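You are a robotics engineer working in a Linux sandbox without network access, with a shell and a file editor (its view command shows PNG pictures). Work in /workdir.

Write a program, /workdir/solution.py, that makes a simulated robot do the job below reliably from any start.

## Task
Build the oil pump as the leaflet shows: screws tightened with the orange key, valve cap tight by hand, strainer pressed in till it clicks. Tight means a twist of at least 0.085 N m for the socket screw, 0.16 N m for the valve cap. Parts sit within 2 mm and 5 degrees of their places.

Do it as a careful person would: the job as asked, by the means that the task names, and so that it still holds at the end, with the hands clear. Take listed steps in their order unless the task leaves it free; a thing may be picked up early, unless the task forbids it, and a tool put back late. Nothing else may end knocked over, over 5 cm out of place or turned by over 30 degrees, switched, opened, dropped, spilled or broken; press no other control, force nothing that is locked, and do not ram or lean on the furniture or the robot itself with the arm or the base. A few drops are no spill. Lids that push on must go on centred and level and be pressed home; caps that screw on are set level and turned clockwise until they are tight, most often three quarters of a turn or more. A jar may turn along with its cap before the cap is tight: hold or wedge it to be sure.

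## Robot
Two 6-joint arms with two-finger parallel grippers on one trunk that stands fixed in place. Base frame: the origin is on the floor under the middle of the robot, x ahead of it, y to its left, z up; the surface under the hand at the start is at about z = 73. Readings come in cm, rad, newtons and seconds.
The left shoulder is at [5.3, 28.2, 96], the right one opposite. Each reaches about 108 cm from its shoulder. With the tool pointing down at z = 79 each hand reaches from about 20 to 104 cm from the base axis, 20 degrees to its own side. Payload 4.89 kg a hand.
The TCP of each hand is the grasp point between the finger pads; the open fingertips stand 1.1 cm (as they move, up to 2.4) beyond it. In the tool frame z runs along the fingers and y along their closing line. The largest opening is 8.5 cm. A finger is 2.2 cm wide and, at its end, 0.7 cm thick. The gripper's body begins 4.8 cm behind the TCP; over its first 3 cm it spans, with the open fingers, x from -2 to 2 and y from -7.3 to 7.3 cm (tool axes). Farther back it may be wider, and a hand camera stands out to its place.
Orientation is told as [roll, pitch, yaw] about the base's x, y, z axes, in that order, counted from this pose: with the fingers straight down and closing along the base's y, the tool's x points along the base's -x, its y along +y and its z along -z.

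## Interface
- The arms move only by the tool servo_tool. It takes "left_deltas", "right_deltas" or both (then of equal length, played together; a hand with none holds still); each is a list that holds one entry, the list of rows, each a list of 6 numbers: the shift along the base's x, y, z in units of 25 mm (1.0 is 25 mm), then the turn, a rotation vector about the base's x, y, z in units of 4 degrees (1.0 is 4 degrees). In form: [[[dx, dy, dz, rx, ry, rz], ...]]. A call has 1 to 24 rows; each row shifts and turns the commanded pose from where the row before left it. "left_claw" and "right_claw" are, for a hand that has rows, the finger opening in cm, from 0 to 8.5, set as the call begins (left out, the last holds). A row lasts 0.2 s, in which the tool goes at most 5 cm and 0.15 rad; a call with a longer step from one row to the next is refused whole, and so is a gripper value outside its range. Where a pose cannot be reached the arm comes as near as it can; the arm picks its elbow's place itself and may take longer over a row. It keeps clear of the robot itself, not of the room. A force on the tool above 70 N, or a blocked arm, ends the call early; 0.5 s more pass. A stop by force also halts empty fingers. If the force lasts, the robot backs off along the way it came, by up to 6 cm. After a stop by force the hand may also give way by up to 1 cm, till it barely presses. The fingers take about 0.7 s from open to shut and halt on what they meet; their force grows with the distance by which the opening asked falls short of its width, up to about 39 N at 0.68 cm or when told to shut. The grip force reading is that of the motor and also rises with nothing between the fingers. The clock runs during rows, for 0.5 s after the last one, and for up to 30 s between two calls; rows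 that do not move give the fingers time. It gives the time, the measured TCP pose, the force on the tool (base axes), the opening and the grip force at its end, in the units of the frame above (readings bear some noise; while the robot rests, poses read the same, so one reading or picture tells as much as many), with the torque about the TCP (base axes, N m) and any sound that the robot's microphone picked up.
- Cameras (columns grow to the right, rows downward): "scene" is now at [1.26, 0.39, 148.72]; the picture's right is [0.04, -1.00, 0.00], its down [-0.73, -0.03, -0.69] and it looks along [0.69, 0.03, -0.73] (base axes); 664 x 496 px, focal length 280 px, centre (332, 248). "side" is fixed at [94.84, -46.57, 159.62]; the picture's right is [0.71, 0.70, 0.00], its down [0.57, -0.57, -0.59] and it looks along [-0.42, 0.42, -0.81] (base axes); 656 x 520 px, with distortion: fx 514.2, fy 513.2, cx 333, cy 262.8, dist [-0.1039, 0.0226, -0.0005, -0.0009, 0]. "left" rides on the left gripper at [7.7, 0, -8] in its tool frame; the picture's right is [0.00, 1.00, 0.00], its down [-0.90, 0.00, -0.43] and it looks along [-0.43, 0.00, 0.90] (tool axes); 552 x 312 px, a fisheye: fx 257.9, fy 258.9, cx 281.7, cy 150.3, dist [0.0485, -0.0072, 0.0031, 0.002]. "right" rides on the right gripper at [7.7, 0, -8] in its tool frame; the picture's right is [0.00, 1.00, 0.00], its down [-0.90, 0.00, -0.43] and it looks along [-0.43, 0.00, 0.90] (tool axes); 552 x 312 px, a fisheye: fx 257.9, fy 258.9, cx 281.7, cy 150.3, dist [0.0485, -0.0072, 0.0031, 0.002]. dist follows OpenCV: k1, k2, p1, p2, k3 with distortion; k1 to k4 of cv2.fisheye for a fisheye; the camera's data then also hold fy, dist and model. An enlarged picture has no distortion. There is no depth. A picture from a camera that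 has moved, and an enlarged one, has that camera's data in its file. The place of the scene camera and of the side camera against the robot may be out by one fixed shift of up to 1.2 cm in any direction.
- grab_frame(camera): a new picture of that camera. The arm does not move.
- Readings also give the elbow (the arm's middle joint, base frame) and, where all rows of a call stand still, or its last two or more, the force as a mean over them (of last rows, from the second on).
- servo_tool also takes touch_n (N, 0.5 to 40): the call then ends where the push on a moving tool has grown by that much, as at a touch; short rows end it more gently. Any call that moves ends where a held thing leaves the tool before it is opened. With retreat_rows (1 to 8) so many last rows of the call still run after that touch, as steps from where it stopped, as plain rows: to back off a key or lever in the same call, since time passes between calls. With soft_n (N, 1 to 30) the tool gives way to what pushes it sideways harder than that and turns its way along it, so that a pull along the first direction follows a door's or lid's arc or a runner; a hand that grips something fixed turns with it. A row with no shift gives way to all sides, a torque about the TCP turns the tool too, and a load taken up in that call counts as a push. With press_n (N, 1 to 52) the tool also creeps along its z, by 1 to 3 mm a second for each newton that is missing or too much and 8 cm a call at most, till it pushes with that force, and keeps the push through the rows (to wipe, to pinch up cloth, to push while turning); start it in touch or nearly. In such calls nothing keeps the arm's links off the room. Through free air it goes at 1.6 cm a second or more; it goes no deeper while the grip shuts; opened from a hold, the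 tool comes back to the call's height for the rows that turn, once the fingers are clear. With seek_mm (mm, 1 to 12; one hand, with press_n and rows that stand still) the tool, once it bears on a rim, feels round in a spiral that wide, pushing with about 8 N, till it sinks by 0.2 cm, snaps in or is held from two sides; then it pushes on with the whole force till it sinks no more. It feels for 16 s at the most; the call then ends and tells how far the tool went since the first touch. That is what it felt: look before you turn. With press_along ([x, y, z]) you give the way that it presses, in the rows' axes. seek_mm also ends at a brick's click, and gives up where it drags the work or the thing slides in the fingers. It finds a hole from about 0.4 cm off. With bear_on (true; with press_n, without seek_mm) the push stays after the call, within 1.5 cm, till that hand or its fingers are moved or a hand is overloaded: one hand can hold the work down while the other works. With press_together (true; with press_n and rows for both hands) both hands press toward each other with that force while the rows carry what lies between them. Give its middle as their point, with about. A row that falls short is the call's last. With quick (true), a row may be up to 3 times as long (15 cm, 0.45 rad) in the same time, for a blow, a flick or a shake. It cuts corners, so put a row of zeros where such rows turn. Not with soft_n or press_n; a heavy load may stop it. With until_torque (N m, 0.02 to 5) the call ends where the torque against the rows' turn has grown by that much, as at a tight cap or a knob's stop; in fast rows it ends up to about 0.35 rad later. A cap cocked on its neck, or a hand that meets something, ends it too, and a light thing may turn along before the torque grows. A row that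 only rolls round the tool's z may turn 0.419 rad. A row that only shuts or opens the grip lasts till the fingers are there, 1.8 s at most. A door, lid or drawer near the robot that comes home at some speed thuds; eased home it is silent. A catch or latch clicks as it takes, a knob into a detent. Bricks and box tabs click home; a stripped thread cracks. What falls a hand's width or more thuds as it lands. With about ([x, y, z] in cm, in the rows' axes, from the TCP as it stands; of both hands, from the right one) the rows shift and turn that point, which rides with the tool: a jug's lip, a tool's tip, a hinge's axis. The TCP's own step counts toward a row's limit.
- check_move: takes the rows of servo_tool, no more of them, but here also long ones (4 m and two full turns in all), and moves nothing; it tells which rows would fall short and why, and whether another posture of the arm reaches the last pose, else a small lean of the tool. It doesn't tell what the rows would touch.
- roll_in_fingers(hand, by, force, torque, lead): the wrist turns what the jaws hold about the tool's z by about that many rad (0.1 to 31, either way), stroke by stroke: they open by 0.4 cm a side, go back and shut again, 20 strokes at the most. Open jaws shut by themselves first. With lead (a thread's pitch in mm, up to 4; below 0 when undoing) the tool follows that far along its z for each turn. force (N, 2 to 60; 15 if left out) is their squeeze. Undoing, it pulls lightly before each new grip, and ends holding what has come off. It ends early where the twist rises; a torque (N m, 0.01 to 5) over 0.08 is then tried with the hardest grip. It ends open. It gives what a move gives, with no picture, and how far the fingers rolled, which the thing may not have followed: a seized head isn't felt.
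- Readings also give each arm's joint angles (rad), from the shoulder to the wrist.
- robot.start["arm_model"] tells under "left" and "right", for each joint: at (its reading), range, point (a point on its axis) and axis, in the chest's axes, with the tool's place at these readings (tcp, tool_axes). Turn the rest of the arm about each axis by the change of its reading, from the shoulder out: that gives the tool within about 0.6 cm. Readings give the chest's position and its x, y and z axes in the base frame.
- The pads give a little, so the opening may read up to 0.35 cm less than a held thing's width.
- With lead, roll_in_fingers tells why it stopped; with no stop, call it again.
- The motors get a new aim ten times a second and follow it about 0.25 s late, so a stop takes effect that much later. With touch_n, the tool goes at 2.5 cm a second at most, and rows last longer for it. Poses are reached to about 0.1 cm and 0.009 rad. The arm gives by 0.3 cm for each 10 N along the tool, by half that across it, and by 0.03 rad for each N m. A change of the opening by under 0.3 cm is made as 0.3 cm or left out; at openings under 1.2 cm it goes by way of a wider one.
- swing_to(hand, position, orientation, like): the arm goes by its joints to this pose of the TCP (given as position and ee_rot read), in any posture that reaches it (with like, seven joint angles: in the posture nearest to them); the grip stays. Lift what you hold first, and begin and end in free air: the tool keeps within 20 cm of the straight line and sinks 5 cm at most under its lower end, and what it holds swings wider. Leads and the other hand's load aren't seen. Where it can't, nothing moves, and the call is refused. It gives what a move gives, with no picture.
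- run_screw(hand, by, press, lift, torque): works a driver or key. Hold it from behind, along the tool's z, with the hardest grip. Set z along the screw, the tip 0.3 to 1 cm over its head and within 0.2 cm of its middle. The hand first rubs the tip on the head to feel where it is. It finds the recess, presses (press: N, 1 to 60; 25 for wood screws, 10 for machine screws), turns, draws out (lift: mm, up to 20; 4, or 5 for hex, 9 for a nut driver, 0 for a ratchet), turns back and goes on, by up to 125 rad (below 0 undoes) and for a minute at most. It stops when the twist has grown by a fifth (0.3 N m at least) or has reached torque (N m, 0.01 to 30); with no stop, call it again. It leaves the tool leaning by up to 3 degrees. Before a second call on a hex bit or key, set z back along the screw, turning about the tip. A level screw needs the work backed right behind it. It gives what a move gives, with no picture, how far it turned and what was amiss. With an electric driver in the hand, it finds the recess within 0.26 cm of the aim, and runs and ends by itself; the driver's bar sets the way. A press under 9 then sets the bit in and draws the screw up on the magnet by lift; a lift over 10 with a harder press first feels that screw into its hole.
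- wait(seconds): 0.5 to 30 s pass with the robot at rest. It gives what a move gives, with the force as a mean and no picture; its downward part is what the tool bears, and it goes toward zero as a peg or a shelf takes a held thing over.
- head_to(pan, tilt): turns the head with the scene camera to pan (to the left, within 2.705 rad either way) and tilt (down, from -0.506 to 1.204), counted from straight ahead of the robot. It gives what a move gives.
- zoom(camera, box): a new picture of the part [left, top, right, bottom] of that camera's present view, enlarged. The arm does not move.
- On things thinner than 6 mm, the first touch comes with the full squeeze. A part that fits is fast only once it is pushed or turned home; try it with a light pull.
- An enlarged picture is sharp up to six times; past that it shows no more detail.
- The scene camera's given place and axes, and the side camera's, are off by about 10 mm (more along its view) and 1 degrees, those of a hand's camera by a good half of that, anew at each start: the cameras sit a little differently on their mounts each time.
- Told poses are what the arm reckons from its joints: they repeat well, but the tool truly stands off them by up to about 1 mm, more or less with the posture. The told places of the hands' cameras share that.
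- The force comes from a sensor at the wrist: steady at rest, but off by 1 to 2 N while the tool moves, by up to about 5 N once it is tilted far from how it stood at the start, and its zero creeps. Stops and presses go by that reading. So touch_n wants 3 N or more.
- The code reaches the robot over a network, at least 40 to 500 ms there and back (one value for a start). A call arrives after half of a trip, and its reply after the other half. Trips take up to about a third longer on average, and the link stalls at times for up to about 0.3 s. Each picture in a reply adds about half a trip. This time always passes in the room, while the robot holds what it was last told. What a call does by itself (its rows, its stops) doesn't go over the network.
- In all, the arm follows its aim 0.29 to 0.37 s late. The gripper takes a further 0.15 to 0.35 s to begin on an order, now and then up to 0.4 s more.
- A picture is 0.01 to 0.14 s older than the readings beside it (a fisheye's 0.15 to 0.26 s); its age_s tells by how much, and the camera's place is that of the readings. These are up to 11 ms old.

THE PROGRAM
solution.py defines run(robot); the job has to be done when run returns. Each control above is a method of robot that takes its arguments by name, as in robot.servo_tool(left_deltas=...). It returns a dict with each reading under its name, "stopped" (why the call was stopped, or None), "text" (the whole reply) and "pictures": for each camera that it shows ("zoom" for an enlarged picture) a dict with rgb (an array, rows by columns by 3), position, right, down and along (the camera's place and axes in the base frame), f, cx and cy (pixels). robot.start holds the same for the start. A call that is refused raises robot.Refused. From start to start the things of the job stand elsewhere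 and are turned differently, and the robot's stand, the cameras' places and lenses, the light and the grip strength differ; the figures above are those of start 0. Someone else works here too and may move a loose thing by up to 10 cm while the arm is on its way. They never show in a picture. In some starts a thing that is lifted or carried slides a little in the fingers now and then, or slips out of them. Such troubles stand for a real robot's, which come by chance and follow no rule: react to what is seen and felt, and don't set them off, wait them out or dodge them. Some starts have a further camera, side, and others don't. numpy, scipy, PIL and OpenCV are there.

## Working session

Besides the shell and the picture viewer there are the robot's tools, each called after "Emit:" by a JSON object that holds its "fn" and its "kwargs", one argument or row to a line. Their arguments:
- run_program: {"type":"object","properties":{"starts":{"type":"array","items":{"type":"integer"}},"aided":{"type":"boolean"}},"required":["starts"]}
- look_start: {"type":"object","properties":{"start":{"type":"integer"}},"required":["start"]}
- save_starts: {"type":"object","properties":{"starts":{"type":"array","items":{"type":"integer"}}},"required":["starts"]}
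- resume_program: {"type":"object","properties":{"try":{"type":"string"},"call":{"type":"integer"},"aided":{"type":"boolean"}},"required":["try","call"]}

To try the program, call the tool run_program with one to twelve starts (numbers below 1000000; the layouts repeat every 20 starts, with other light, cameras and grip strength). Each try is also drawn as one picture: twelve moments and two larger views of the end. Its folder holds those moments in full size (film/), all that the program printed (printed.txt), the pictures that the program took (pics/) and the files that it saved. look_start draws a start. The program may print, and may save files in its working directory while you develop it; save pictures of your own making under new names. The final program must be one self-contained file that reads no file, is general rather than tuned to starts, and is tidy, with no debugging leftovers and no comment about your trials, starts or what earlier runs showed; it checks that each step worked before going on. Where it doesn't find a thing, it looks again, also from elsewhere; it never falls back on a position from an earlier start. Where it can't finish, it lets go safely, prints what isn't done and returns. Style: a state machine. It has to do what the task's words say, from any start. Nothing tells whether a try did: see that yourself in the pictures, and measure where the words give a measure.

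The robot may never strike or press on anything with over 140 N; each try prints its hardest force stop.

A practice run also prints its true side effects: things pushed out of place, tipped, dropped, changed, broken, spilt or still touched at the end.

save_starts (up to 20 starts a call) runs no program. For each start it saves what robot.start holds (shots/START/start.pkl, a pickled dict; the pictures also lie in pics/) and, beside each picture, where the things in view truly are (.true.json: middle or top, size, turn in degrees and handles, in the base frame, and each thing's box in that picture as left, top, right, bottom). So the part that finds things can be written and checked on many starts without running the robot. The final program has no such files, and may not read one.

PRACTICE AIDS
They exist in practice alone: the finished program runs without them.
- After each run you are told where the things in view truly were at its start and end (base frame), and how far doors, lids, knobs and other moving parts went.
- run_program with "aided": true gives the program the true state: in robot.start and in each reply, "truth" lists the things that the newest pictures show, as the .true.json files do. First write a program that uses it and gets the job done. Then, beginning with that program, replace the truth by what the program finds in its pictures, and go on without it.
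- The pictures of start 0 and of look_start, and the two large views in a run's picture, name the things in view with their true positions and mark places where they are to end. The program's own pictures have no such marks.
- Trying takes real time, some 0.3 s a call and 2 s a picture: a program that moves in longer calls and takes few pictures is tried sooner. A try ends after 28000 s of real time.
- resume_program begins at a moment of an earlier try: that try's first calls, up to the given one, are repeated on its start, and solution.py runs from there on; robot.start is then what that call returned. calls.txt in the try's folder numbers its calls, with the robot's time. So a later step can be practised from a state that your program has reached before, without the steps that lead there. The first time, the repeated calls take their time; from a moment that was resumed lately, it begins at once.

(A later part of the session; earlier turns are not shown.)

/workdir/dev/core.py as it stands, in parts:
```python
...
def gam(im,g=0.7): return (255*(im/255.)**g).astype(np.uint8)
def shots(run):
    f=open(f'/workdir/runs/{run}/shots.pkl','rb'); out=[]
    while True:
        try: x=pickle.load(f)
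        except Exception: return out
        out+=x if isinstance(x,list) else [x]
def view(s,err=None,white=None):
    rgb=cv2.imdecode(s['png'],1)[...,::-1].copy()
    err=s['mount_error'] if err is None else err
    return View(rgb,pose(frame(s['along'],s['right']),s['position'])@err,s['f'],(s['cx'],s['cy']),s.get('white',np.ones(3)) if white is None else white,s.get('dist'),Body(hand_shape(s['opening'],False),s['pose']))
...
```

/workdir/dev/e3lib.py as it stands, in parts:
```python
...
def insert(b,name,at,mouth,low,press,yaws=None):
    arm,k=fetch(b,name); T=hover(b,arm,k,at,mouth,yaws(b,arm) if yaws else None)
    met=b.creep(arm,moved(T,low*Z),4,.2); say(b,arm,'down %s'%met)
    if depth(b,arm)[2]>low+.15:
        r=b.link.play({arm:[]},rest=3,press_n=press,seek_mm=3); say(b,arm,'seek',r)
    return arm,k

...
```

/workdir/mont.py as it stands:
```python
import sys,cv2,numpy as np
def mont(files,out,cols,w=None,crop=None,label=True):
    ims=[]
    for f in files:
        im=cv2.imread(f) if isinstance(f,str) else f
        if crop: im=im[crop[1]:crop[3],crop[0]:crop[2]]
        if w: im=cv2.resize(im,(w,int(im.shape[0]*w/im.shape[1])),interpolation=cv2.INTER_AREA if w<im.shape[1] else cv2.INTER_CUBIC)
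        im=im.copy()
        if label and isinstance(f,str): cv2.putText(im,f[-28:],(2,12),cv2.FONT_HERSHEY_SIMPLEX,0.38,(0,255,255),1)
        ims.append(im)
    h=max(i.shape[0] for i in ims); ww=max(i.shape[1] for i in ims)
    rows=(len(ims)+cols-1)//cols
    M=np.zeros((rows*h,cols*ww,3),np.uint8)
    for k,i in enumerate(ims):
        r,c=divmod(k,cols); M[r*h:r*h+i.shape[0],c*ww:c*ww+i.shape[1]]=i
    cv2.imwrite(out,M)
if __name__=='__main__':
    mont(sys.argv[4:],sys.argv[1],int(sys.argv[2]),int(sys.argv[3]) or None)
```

Emit:
{"fn": "resume_program", "kwargs": {
  "try": "010_start2",
  "call": 268,
  "aided": true
}}

```text
start 2: the program ran to its end; ended at 972 s after 155 calls; force stops 0; side effects: none; picture: runs/012_start2/film.png
truly, at the start (base frame, cm): oil pump middle [62.8, 4.4, 76.0], turned 23.0 degrees; long-shafted pump gear middle [63.2, 43.4, 76.2], turned 108.0 degrees; short-shafted pump gear middle [59.1, 31.1, 76.0], turned -78.0 degrees; locating pin middle [82.1, -9.6, 75.1], turned 84.0 degrees; locating pin middle [59.8, -19.4, 75.1], turned 145.0 degrees; pump cover middle [72.8, -11.1, 74.8], turned 35.0 degrees; relief plunger middle [76.0, 29.5, 76.1], turned 28.0 degrees; relief spring middle [79.6, 29.9, 75.5], turned 165.0 degrees; socket screw middle [69.1, -22.7, 74.3], turned -102.0 degrees; socket screw middle [62.9, -29.7, 74.3], turned 31.0 degrees; socket screw middle [58.8, -34.3, 73.8], turned 127.0 degrees; valve cap middle [78.7, 35.0, 75.2], turned 154.0 degrees; oil strainer middle [70.7, 40.5, 75.9], turned 16.0 degrees; pump gear parts board middle [70.5, 30.0, 74.0], turned -87.0 degrees; t-handled hex key middle [75.2, -29.2, 79.0], turned -89.0 degrees; red test lead middle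 [70.3, 50.0, 73.3]
truly, at the end (base frame, cm): oil pump middle [62.8, 4.4, 76.0], turned 23.0 degrees; long-shafted pump gear middle [61.4, 3.9, 78.2], turned 97.0 degrees; short-shafted pump gear middle [64.1, 5.0, 77.1], turned 149.0 degrees; locating pin middle [58.7, 4.8, 77.8], turned 123.0 degrees; locating pin middle [65.4, 7.6, 77.8], turned 147.0 degrees; pump cover middle [62.7, 4.5, 78.2], turned 23.0 degrees; relief plunger middle [56.9, 1.9, 78.0], turned 12.0 degrees; relief spring middle [56.8, 2.0, 78.8], turned 164.0 degrees; socket screw middle [60.0, 1.2, 78.0], turned -48.0 degrees; socket screw middle [63.0, -29.7, 74.3], turned 31.0 degrees; socket screw middle [58.8, -34.3, 73.8], turned 127.0 degrees; valve cap middle [56.9, 2.0, 79.5], turned 142.0 degrees; oil strainer middle [68.9, 7.0, 79.4], turned 4.0 degrees; pump gear parts board middle [70.5, 30.0, 74.0], turned -87.0 degrees; oil pump leaflet middle [97.2, 10.9, 86.3], turned -90.0 degrees; pump cover parts board middle [71.1, -22.2, 75.4], turned -88.0 degrees
```

```bash
cd /workdir; head -c 9000 runs/012_start2/log.txt | cut -c1-420
```

```text
[269 467] == key 0
[276 476] seen 1.20 [ 0.16  0.11 -0.14] 1.13
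[276 476] gap -0.14
[279 483] take top 2.90 refit [-0.01 -0.01 -0.16] 0.66 0.94
[281 487] down False [ 0.01 -0.   -0.05]
[282 488] width 1.60 26.3 [0.1 0.3 0.3]
[283 490] lifted 1.60 [-1.1  0.3 -1.1]
[283 490] [[-1.   -0.   -0.    0.09]
 [-0.    1.   -0.    0.02]
 [ 0.   -0.   -1.   10.8 ]
 [ 0.    0.    0.    1.  ]]
[284 491] snap key
[287 498] over [-3.85 -1.99  7.08] F [-0.2 -0.2 -0.3] M [ 0.02 -0.04  0.01] w 1.60 
[291 559] screw [-3.85 -1.88  6.44] F [-0.2 -0.1 -1.4] M [ 0.   -0.03 -0.01] w 1.60 
[291 559]     ['turned: 10.681'] None
[291 559] 0.42 -2.45 ['stopped', 'text', 'clock', 'chest position', 'chest axes', 'head pan, tilt', 'turned', 'truth', 'pictures']
[294 561] truth screw [62.8, 4.4, 76.0] 23.00 [(array([-3.84, -1.83,  4.45]), 0, 94.0), (array([-13.39, -31.36,   0.35]), 79, 31.0), (array([-18.97, -33.97,  -0.15]), 114, 127.0)]
[296 568] over [-3.77 -1.92  7.41] F [-1.6  0.2 -0.8] M [-0.04 -0.24 -0.01] w 1.60 
[297 622] screw [-3.85 -1.92  6.23] F [-0.5  0.2 -2.2] M [-0.04 -0.08 -0.01] w 1.60 
[297 622]     ['turned: 14.783'] None
[297 622] 0.58 -2.34 ['stopped', 'text', 'clock', 'chest position', 'chest axes', 'head pan, tilt', 'turned', 'truth', 'pictures']
[300 624] truth screw [62.8, 4.4, 76.0] 23.00 [(array([-3.74, -1.87,  4.15]), 0, -22.0), (array([-13.39, -31.36,   0.35]), 79, 31.0), (array([-18.97, -33.97,  -0.15]), 114, 127.0)]
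[302 631] over [-3.85 -1.92  7.53] F [-1.4  0.3 -0.5] M [-0.08 -0.2  -0.01] w 1.60 
[303 671] screw [-3.79 -1.95  5.49] F [-0.9 -0.3 -0.7] M [ 0.02 -0.13 -0.01] w 1.60 
[303 671]     ['turned: 6.807', 'stopped: the twist has grown'] the twist has grown
[303 671] 0.32 1.37 ['stopped', 'text', 'clock', 'chest position', 'chest axes', 'head pan, tilt', 'turned', 'truth', 'pictures']
[306 673] truth screw [62.8, 4.4, 76.0] 23.00 [(array([-3.74, -1.87,  4.05]), 0, -48.0), (array([-13.39, -31.36,   0.35]), 79, 31.0), (array([-18.97, -33.97,  -0.15]), 114, 127.0)]
[308 678] over [-3.79 -1.92  7.48] F [-1.4  0.  -0.2] M [-0.01 -0.2   0.  ] w 1.60 
[310 683] snap tight
[313 692] home True [ 0.12 -0.03  0.03]
[316 699] == plunger 0
[322 706] seen 0.76 [-0.  -0.  -0.1] 0.11
[322 706] gap -0.10
[325 711] take top 1.90 refit [-0.    0.01 -0.09] 0.55 0.59
[327 715] down False [-0.03 -0.01 -0.01]
[328 717] width 0.61 25.3 [ 0.2 -0.2  0.1]
[329 719] lifted 0.61 [ 0.  -0.3 -0.1]
[332 722] hover pump [ 0.08 -0.   -0.  ] 0.77 held [-0.07  0.01 -0.01] [-0.07 -0.43 -0.  ] 0.59
[335 724] hover pump [-0.02 -0.01 -0.  ] 0.75 held [ 0.05  0.   -0.  ] [-0.09  0.07 -0.  ] 0.64
[336 730] down False [-6.38  0.01  2.94] F [ 0.1 -0.2  0.3] M [0.05 0.02 0.04] w 0.61 
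[339 733] truth [(array([-6.41,  0.05,  2.8 ]), 0)]
[339 733] snap plunger_0
[339 733] == spring 0
[346 743] seen 1.26 [-0.02  0.01 -0.13] 0.27
[346 743] gap -0.13
[349 747] take top 2.36 refit [ 0.   -0.01 -0.1 ] 0.76 0.88
[351 752] down False [0.02 0.02 0.02]
[352 753] width 1.07 26.7 [ 0.  -0.2  0.7]
[353 755] lifted 1.07 [ 0.  -0.3 -0.3]
[356 759] hover pump [ 0.01  0.03 -0.  ] 0.82 held [-0.04  0.01  0.01] [-0.13 -0.9  -0.  ] 0.74
[359 761] hover pump [-0.02 -0.03  0.  ] 0.81 held [-0.03  0.01 -0.01] [-0.01 -0.06 -0.  ] 0.72
[360 766] down True [-6.3  -0.02  4.12] F [ 0.4 -0.1  1.4] M [0.05 0.09 0.03] w 1.07 
[363 770] truth [(array([-6.41,  0.05,  4.2 ]), 0)]
[363 770] snap spring_0
[363 770] == cap 0
[370 780] seen 0.90 [-0.05  0.07 -0.15] 1.75
[370 780] gap -0.15
[373 784] take top 4.30 refit [ 0.03 -0.02 -0.09] 0.40 0.51
[375 789] down False [-0.01  0.03 -0.01]
[376 791] width 2.96 27.2 [ 0.  -0.2  0.3]
[377 792] lifted 2.96 [ 0.3 -0.3 -1.1]
[380 797] hover pump [0.02 0.03 0.  ] 0.78 held [-0.07  0.06 -0.04] [-0.01  0.31 -0.  ] 0.62
[383 799] hover pump [ 0.02 -0.01  0.01] 0.78 held [ 0.02 -0.03 -0.01] [-0.07  0.5   0.  ] 0.65
[384 804] down True [-6.42  0.05  5.79] F [ 0.  -0.6  0.9] M [0.04 0.08 0.  ] w 2.96 
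[385 805] press [-6.42  0.05  5.79] F [-1.2  0.   4.5] M [0.07 0.06 0.  ] w 2.96 
[385 805]     ["left joints allow a turn about the tool's z of: [3.316, -2.618]"] None
[386 807] press [-6.43  0.05  5.79] F [-2.6  1.2 11.7] M [0.09 0.15 0.  ] w 2.96 
[386 807]     ["left joints allow a turn about the tool's z of: [3.316, -2.618]"] None
[386 807] snap cap_set
[387 862] roll [-6.51  0.04  5.49] F [ 0.1 -0.5 -0.5] M [0.06 0.05 0.01] w 4.47 
[387 862]     ['fingers rolled: 13.998', 'strokes: 6'] None
[387 862] ['stopped', 'text', 'clock', 'chest position', 'chest axes', 'head pan, tilt', 'fingers rolled', 'strokes', 'truth', 'pictures']
[388 862] truth valve cap [62.8, 4.4, 76.0] 23.00 [(array([-6.41,  0.05,  5.5 ]), 0, 59.0)]
[389 913] roll [-6.53  0.06  5.33] F [ 0.6 -0.5 -0.3] M [0.08 0.12 0.01] w 4.47 
[389 913]     ['fingers rolled: 10.071', 'strokes: 6', 'stopped: the twist at the wrist rose to the torque asked for'] the twist at the wrist rose to the torque asked for
[389 913] ['stopped', 'text', 'clock', 'chest position', 'chest axes', 'head pan, tilt', 'fingers rolled', 'strokes', 'truth', 'pictures']
[390 913] truth valve cap [62.8, 4.4, 76.0] 23.00 [(array([-6.37,  0.14,  5.2 ]), 0, 146.0)]
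[391 926] roll [-6.54  0.05  5.34] F [ 0.3 -0.4  0. ] M [0.07 0.07 0.01] w 4.47 
[391 926]     ['fingers rolled: 0.017', 'strokes: 2', 'stopped: the twist at the wrist rose to the torque asked for'] the twist at the wrist rose to the torque asked for
[391 926] ['stopped', 'text', 'clock', 'chest position', 'chest axes', 'head pan, tilt', 'fingers rolled', 'strokes', 'truth', 'pictures']
[392 926] truth valve cap [62.8, 4.4, 76.0] 23.00 [(array([-6.37,  0.14,  5.2 ]), 0, 142.0)]
[395 930] truth [(array([-6.37,  0.14,  5.2 ]), 0)]
[395 930] snap cap_0
[395 930] == strainer 0
[402 941] seen 0.83 [0.02 0.04 0.08] 1.37
[402 941] gap 0.08
[405 945] take top 5.50 refit [ 0.   -0.01  0.08] 0.45 0.49
[407 950] down False [0.04 0.04 0.02]
[408 952] width 4.16 26.8 [0. 0. 0.]
[409 954] lifted 4.16 [ 0.4  0.  -1.3]
[412 957] hover pump [-0.01 -0.06  0.  ] 0.77 held [ 0.01  0.06 -0.02] [-0.15  0.73  0.  ] 0.41
[415 959] hover pump [-0.02 -0.02  0.  ] 0.79 held [ 0.06 -0.04 -0.01] [-0.02  0.56  0.  ] 0.57
[416 962] down True [6.52 0.04 5.44] F [ 0.  -0.6 -0.6] M [0.03 0.05 0.02] w 4.16 
[417 964] press [ 6.54 -0.01  4.64] F [-3.1  1.1 10. ] M [0.01 0.29 0.02] w 4.16 
[417 964]     ["left joints allow a turn about the tool's z of: [3.142, -2.793]"] None
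[418 966] press [ 6.57 -0.    4.51] F [-9.3  2.6 18.8] M [0.03 0.2  0.1 ] w 4.16 
[418 966]     ["left joints allow a turn about the tool's z of: [3.142, -2.793]", 'heard: snap'] None
[419 968] press [ 6.73 -0.05  4.  ] F [-7.8  2.9 26. ] M [0.1  0.09 0.07] w 4.16 
[419 968]     ["left joints allow a turn about the tool's z of: [3.142, -2.793]"] None
[420 969] pull [ 6.74 -0.06  3.99] F [-0.7 -0.6  0.1] M [ 0.04 -0.05  0.03] w 4.16 
[420 969]     ["left joints allow a turn about the tool's z of: [3.142, -2.793]", "stopped in row 2 (left hand): the force on the tool changed by as much as was asked; the commanded pose now lies on the row's line, as far along as the tool got"] stopped in row 2 (left hand): the force on the tool changed by as much as was asked; the commanded pose now lies on the row's line, as far along as the tool got
[423 972] truth [(array([ 6.63, -0.02,  4.4 ]), 0)]
[423 972] snap strainer_0
[423 972] peak MB 161 cpu 9.83 wall 1275.05
```

```bash
cd /workdir
python3 - <<'E'
from PIL import Image
im=Image.open('/workdir/runs/012_start2/film.png'); print(im.size)
import sys; sys.path.insert(0,'/workdir/dev')
from core import *
S=shots('012_start2'); print([(i,s['tag'],s['side'],s['call']) for i,s in enumerate(S)])
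sel=[3,4,5,6,10,len(S)-1]
sel=[i for i,s in enumerate(S) if s['call'] in (279,287,290,292,306,312,339,363,392,423)]
ims=[cv2.resize(gam(view(S[i]).rgb[...,::-1]),(300,300)) for i in sel]; ims+=[ims[0]*0]*(10-len(ims))
cv2.imwrite('/workdir/v/a.png',np.vstack([np.hstack(ims[:5]),np.hstack(ims[5:10])]))
E
```

```text
(1280, 1000)
[(0, 'key 0', 'right', 272), (1, 'key 0', 'right', 274), (2, 'key 0', 'right', 276), (3, 'key 0', 'right', 279), (4, 'key 0', 'right', 287), (5, 'key 0', 'left', 290), (6, 'key 0', 'left', 292), (7, 'key 0', 'left', 294), (8, 'key 0', 'left', 298), (9, 'key 0', 'left', 300), (10, 'key 0', 'left', 304), (11, 'key 0', 'left', 306), (12, 'key 0', 'right', 312), (13, 'plunger 0', 'left', 318), (14, 'plunger 0', 'left', 320), (15, 'plunger 0', 'left', 322), (16, 'plunger 0', 'left', 325), (17, 'plunger 0', 'left', 331), (18, 'plunger 0', 'left', 332), (19, 'plunger 0', 'left', 334), (20, 'plunger 0', 'left', 335), (21, 'plunger 0', 'left', 339), (22, 'spring 0', 'left', 342), (23, 'spring 0', 'left', 344), (24, 'spring 0', 'left', 346), (25, 'spring 0', 'left', 349), (26, 'spring 0', 'left', 355), (27, 'spring 0', 'left', 356), (28, 'spring 0', 'left', 358), (29, 'spring 0', 'left', 359), (30, 'spring 0', 'left', 363), (31, 'cap 0', 'left', 366), (32, 'cap 0', 'left', 368), (33, 'cap 0', 'left', 370), (34, 'cap 0', 'left', 373), (35, 'cap 0', 'left', 379), (36, 'cap 0', 'left', 380), (37, 'cap 0', 'left', 382), (38, 'cap 0', 'left', 383), (39, 'cap 0', 'left', 388), (40, 'cap 0', 'left', 390), (41, 'cap 0', 'left', 392), (42, 'cap 0', 'left', 395), (43, 'strainer 0', 'left', 398), (44, 'strainer 0', 'left', 400), (45, 'strainer 0', 'left', 402), (46, 'strainer 0', 'left', 405), (47, 'strainer 0', 'left', 411), (48, 'strainer 0', 'left', 412), (49, 'strainer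 0', 'left', 414), (50, 'strainer 0', 'left', 415), (51, 'strainer 0', 'left', 423)]
```

View /workdir/v/a.png

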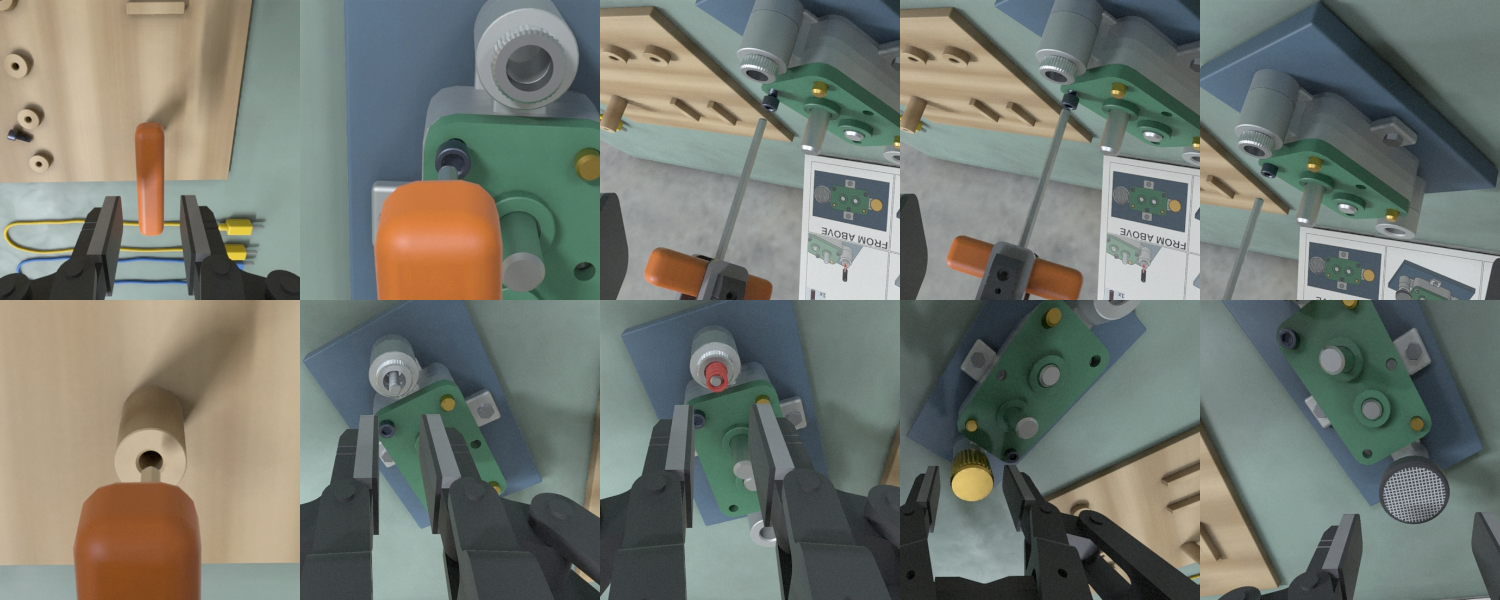

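```bash
cd /workdir && cat dev/t11.py dev/t12.py dev/t2.py
```

```text
from t2 import *
P=pickle.load(open('poses.pkl','rb'))
BL=dict(long=('steel',1.5),short=('black',1.5),plunger=('steel',.5),spring=('red',.6),strainer=('black',1.8),cover=('green',2.8),pin=('brass',.45),screw=('black',.5)); BL['valve cap']=('brass',1.5)
def setup(st):
    S=shots(f'004_start{st}'); W={}
    for s in S[:2]: W[s['side']]=mat_colour(view(s,cal[st,s['side']][0]),73)
    return S,lambda s:view(s,cal[st,s['side']][0],W[s['side']])
def bench(S,vw):
    V=[vw(s) for s in S[:2]]; pl=Plan(V,74); wood=pl.share('wood'); Yp=pl.places[...,1]
    sp,pump=pl.slab(pl.share('blue'),PUMP,spread(0,np.pi,.06),73)
    bs=[pl.slab(wood*(sg*(Yp-pump.T[1,3])>0),sh,spread(-.3,.3,.03)-np.pi/2,73) for sg,sh in((1,GEAR_BOARD),(-1,COVER_BOARD))]
    pl=Plan(V,73); mat=pl.share('mat'); Xp=pl.places[:,0,0]; Yp=Yp[0]
    back=min(b.T[0,3] for _,b in bs)
    strip=mat[(Xp>back-30)&(Xp<back-16)].mean(0); ys=Yp[ndimage.minimum_filter1d(strip,5)>.5]
    paper=pl.share('paper')*(Xp>back+10)[:,None]*(np.abs(Yp-pump.T[1,3])<45)
    paper=ndimage.binary_opening(ndimage.binary_closing(paper>.5,np.ones((1,9))),np.ones((2,25)))
    foot=np.argmax(paper.sum(1)*.4>25); run=Yp[paper[foot:foot+4].any(0)]
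    return pump,bs,ys.min(),ys.max(),Body(LEAFLET,pose(rot(LEAFLET_LEAN*Y),(Xp[foot],(run.min()+run.max())/2,73))),np.ptp(run),sp
if __name__=='__main__':
  for st in map(int,sys.argv[1:]):
    S,vw=setup(st); t0=time.time(); pump,bs,y0,y1,lf,wd,sp=bench(S,vw)
    key=np.array([t for s in S if s['truth'] for t in s['truth'] if 'key' in t['name']][0]['centre']); o=key-[75,-29,79]
    T=cal[st,'left'][1]
    V=[vw(s) for s in S if s['tag'] in('survey','overview')]; l2,a=fit(lf,V,1.2,give=(2,2,.01,1e-4,.01,.02),about=np.zeros(3))
    print(st,'pump %.2f'%sp,(pump.T-T)[:2,3],'%.0f'%np.degrees(heading(inv(T)@pump.T)),[('%.2f'%s,(b.T[:2,3]-o[:2]).round(1).tolist()) for s,b in bs],'%.1f %.1f'%(y0-o[1],y1-o[1]),'leaflet',lf.T[:2,3]-o[:2],'%.0f'%wd,l2.T[:2,3]-o[:2],'%.2f %.1fs'%(a,time.time()-t0))
from t11 import *
BL=dict(long=('grey',1.6),short=('grey',1.6),plunger=('steel',.6),spring=('red',.7),strainer=('grey',1.9),cover=('green',3.2),pin=('brass',.55),screw=('black',.55)); BL['valve cap']=('brass',1.5)
def raised(b): return Body(Shape(b.shape.solids[1:]),b.T)
ims=[]
for st in map(int,sys.argv[2:]):
    S,vw=setup(st); pump,bs,y0,y1,lf,wd,sp=bench(S,vw); pump=Body(PUMP,cal[st,'left'][1])
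    truth=[(tag,Body(SH[tag],T)) for s,tag,t,T,a in P if s==st]
    t0=time.time(); line=''
    for side,kinds,b in(('left',('valve cap','strainer','short','long','spring','plunger'),bs[0][1]),('right',('cover','pin','screw'),bs[1][1])):
        V=[vw(s) for s in S if s['tag']=='survey' and s['side']==side and s.get('dist') is None]
        b=fit(b,V,1.,give=(1,1,.1,1e-4,1e-4,.1))[0]
        known=[raised(pump),lf,raised(b)]+[x for g,x in truth if g=='key']
        for k in kinds:
            tr=[x for g,x in truth if g==k]; res=[]
            for i,c in enumerate(blobs(V,*BL[k],73,known,6 if k in('screw','pin','plunger','spring') else 4)):
                e,r=recognise(SH[k],V,c,.4*SH[k].reach+.3,73)
                if r:
                    x=min(tr,key=lambda x:np.linalg.norm(r.middle-x.middle)); d=np.linalg.norm(r.middle-x.middle)
                    res.append((e,d,i,np.degrees(angle(x.axis,r.axis)),r))
            good=[r for r in res if r[1]<1.2]; bad=[r for r in res if r[1]>=1.2]
            line+=' %s'%k[-5:]+''.join(' %.2f(#%d,%.1f,%.0f)'%(r[0],r[2],r[1],r[3]) for r in good)+(' MISS' if len(good)<len(tr) else '')+' x%.2f |'%max([r[0] for r in bad]+[0])
            show=[x for x in tr if not any(np.linalg.norm(r[4].middle-x.middle)<1.2 for r in good)]+[r[4] for r in bad if r[0]>min([g[0] for g in good]+[9])]
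            for x in show:
                for v in [v for v in V if v.within(v.project(x.middle))][:2]:
                    im=draw(v,[x],r=.3,crop=2,size=150); cv2.putText(im,f'{st}{k}'+('MISS' if x in tr else ''),(0,10),0,.4,(0,255,255)); ims.append(im)
            known+=tr
    print(st,line,'%.0fs'%(time.time()-t0),flush=True)
mont(ims,f'../v/{sys.argv[1]}.png',10)
from core import *
cal=pickle.load(open('cal.pkl','rb'))
SH=dict(long=LONG_GEAR,short=SHORT_GEAR,plunger=PLUNGER,spring=SPRING,strainer=STRAINER,cover=COVER,pin=PIN,screw=SCREW,key=KEY); SH['valve cap']=CAP
def groups(st):
    S=shots(f'004_start{st}'); G={}
    for s in S:
        if 'thing' in s: G.setdefault((s['tag'],tuple(s['thing']['centre'])),[]).append(s)
    return [(k[0],v[0]['thing'],[view(s,cal[st,s['side']][0]) for s in v]) for k,v in G.items()]
def crop(v,c,r,n=250):
    u=v.project(np.array(c)); h=r*v.f/np.linalg.norm(c-v.eye); k=n/(2*h)
    return cv2.warpAffine(gam(v.rgb[...,::-1]),np.array([[k,0,n/2-k*u[0]],[0,k,n/2-k*u[1]]]),(n,n),flags=cv2.INTER_CUBIC)
if __name__=='__main__':
    want=[(13,'short'),(17,'short'),(1,'short'),(13,'long'),(17,'long'),(4,'plunger'),(4,'spring'),(1,'valve cap'),(3,'valve cap'),(6,'strainer'),(17,'strainer'),(0,'strainer')]
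    ims=[]
    for st,n in want:
        for tag,t,V in groups(st):
            if tag==n: ims+=[crop(v,np.array(t['centre']),max(t['size'])*.7,250) for v in V[:2]]
    mont(ims,'../v/a.png',6)
```

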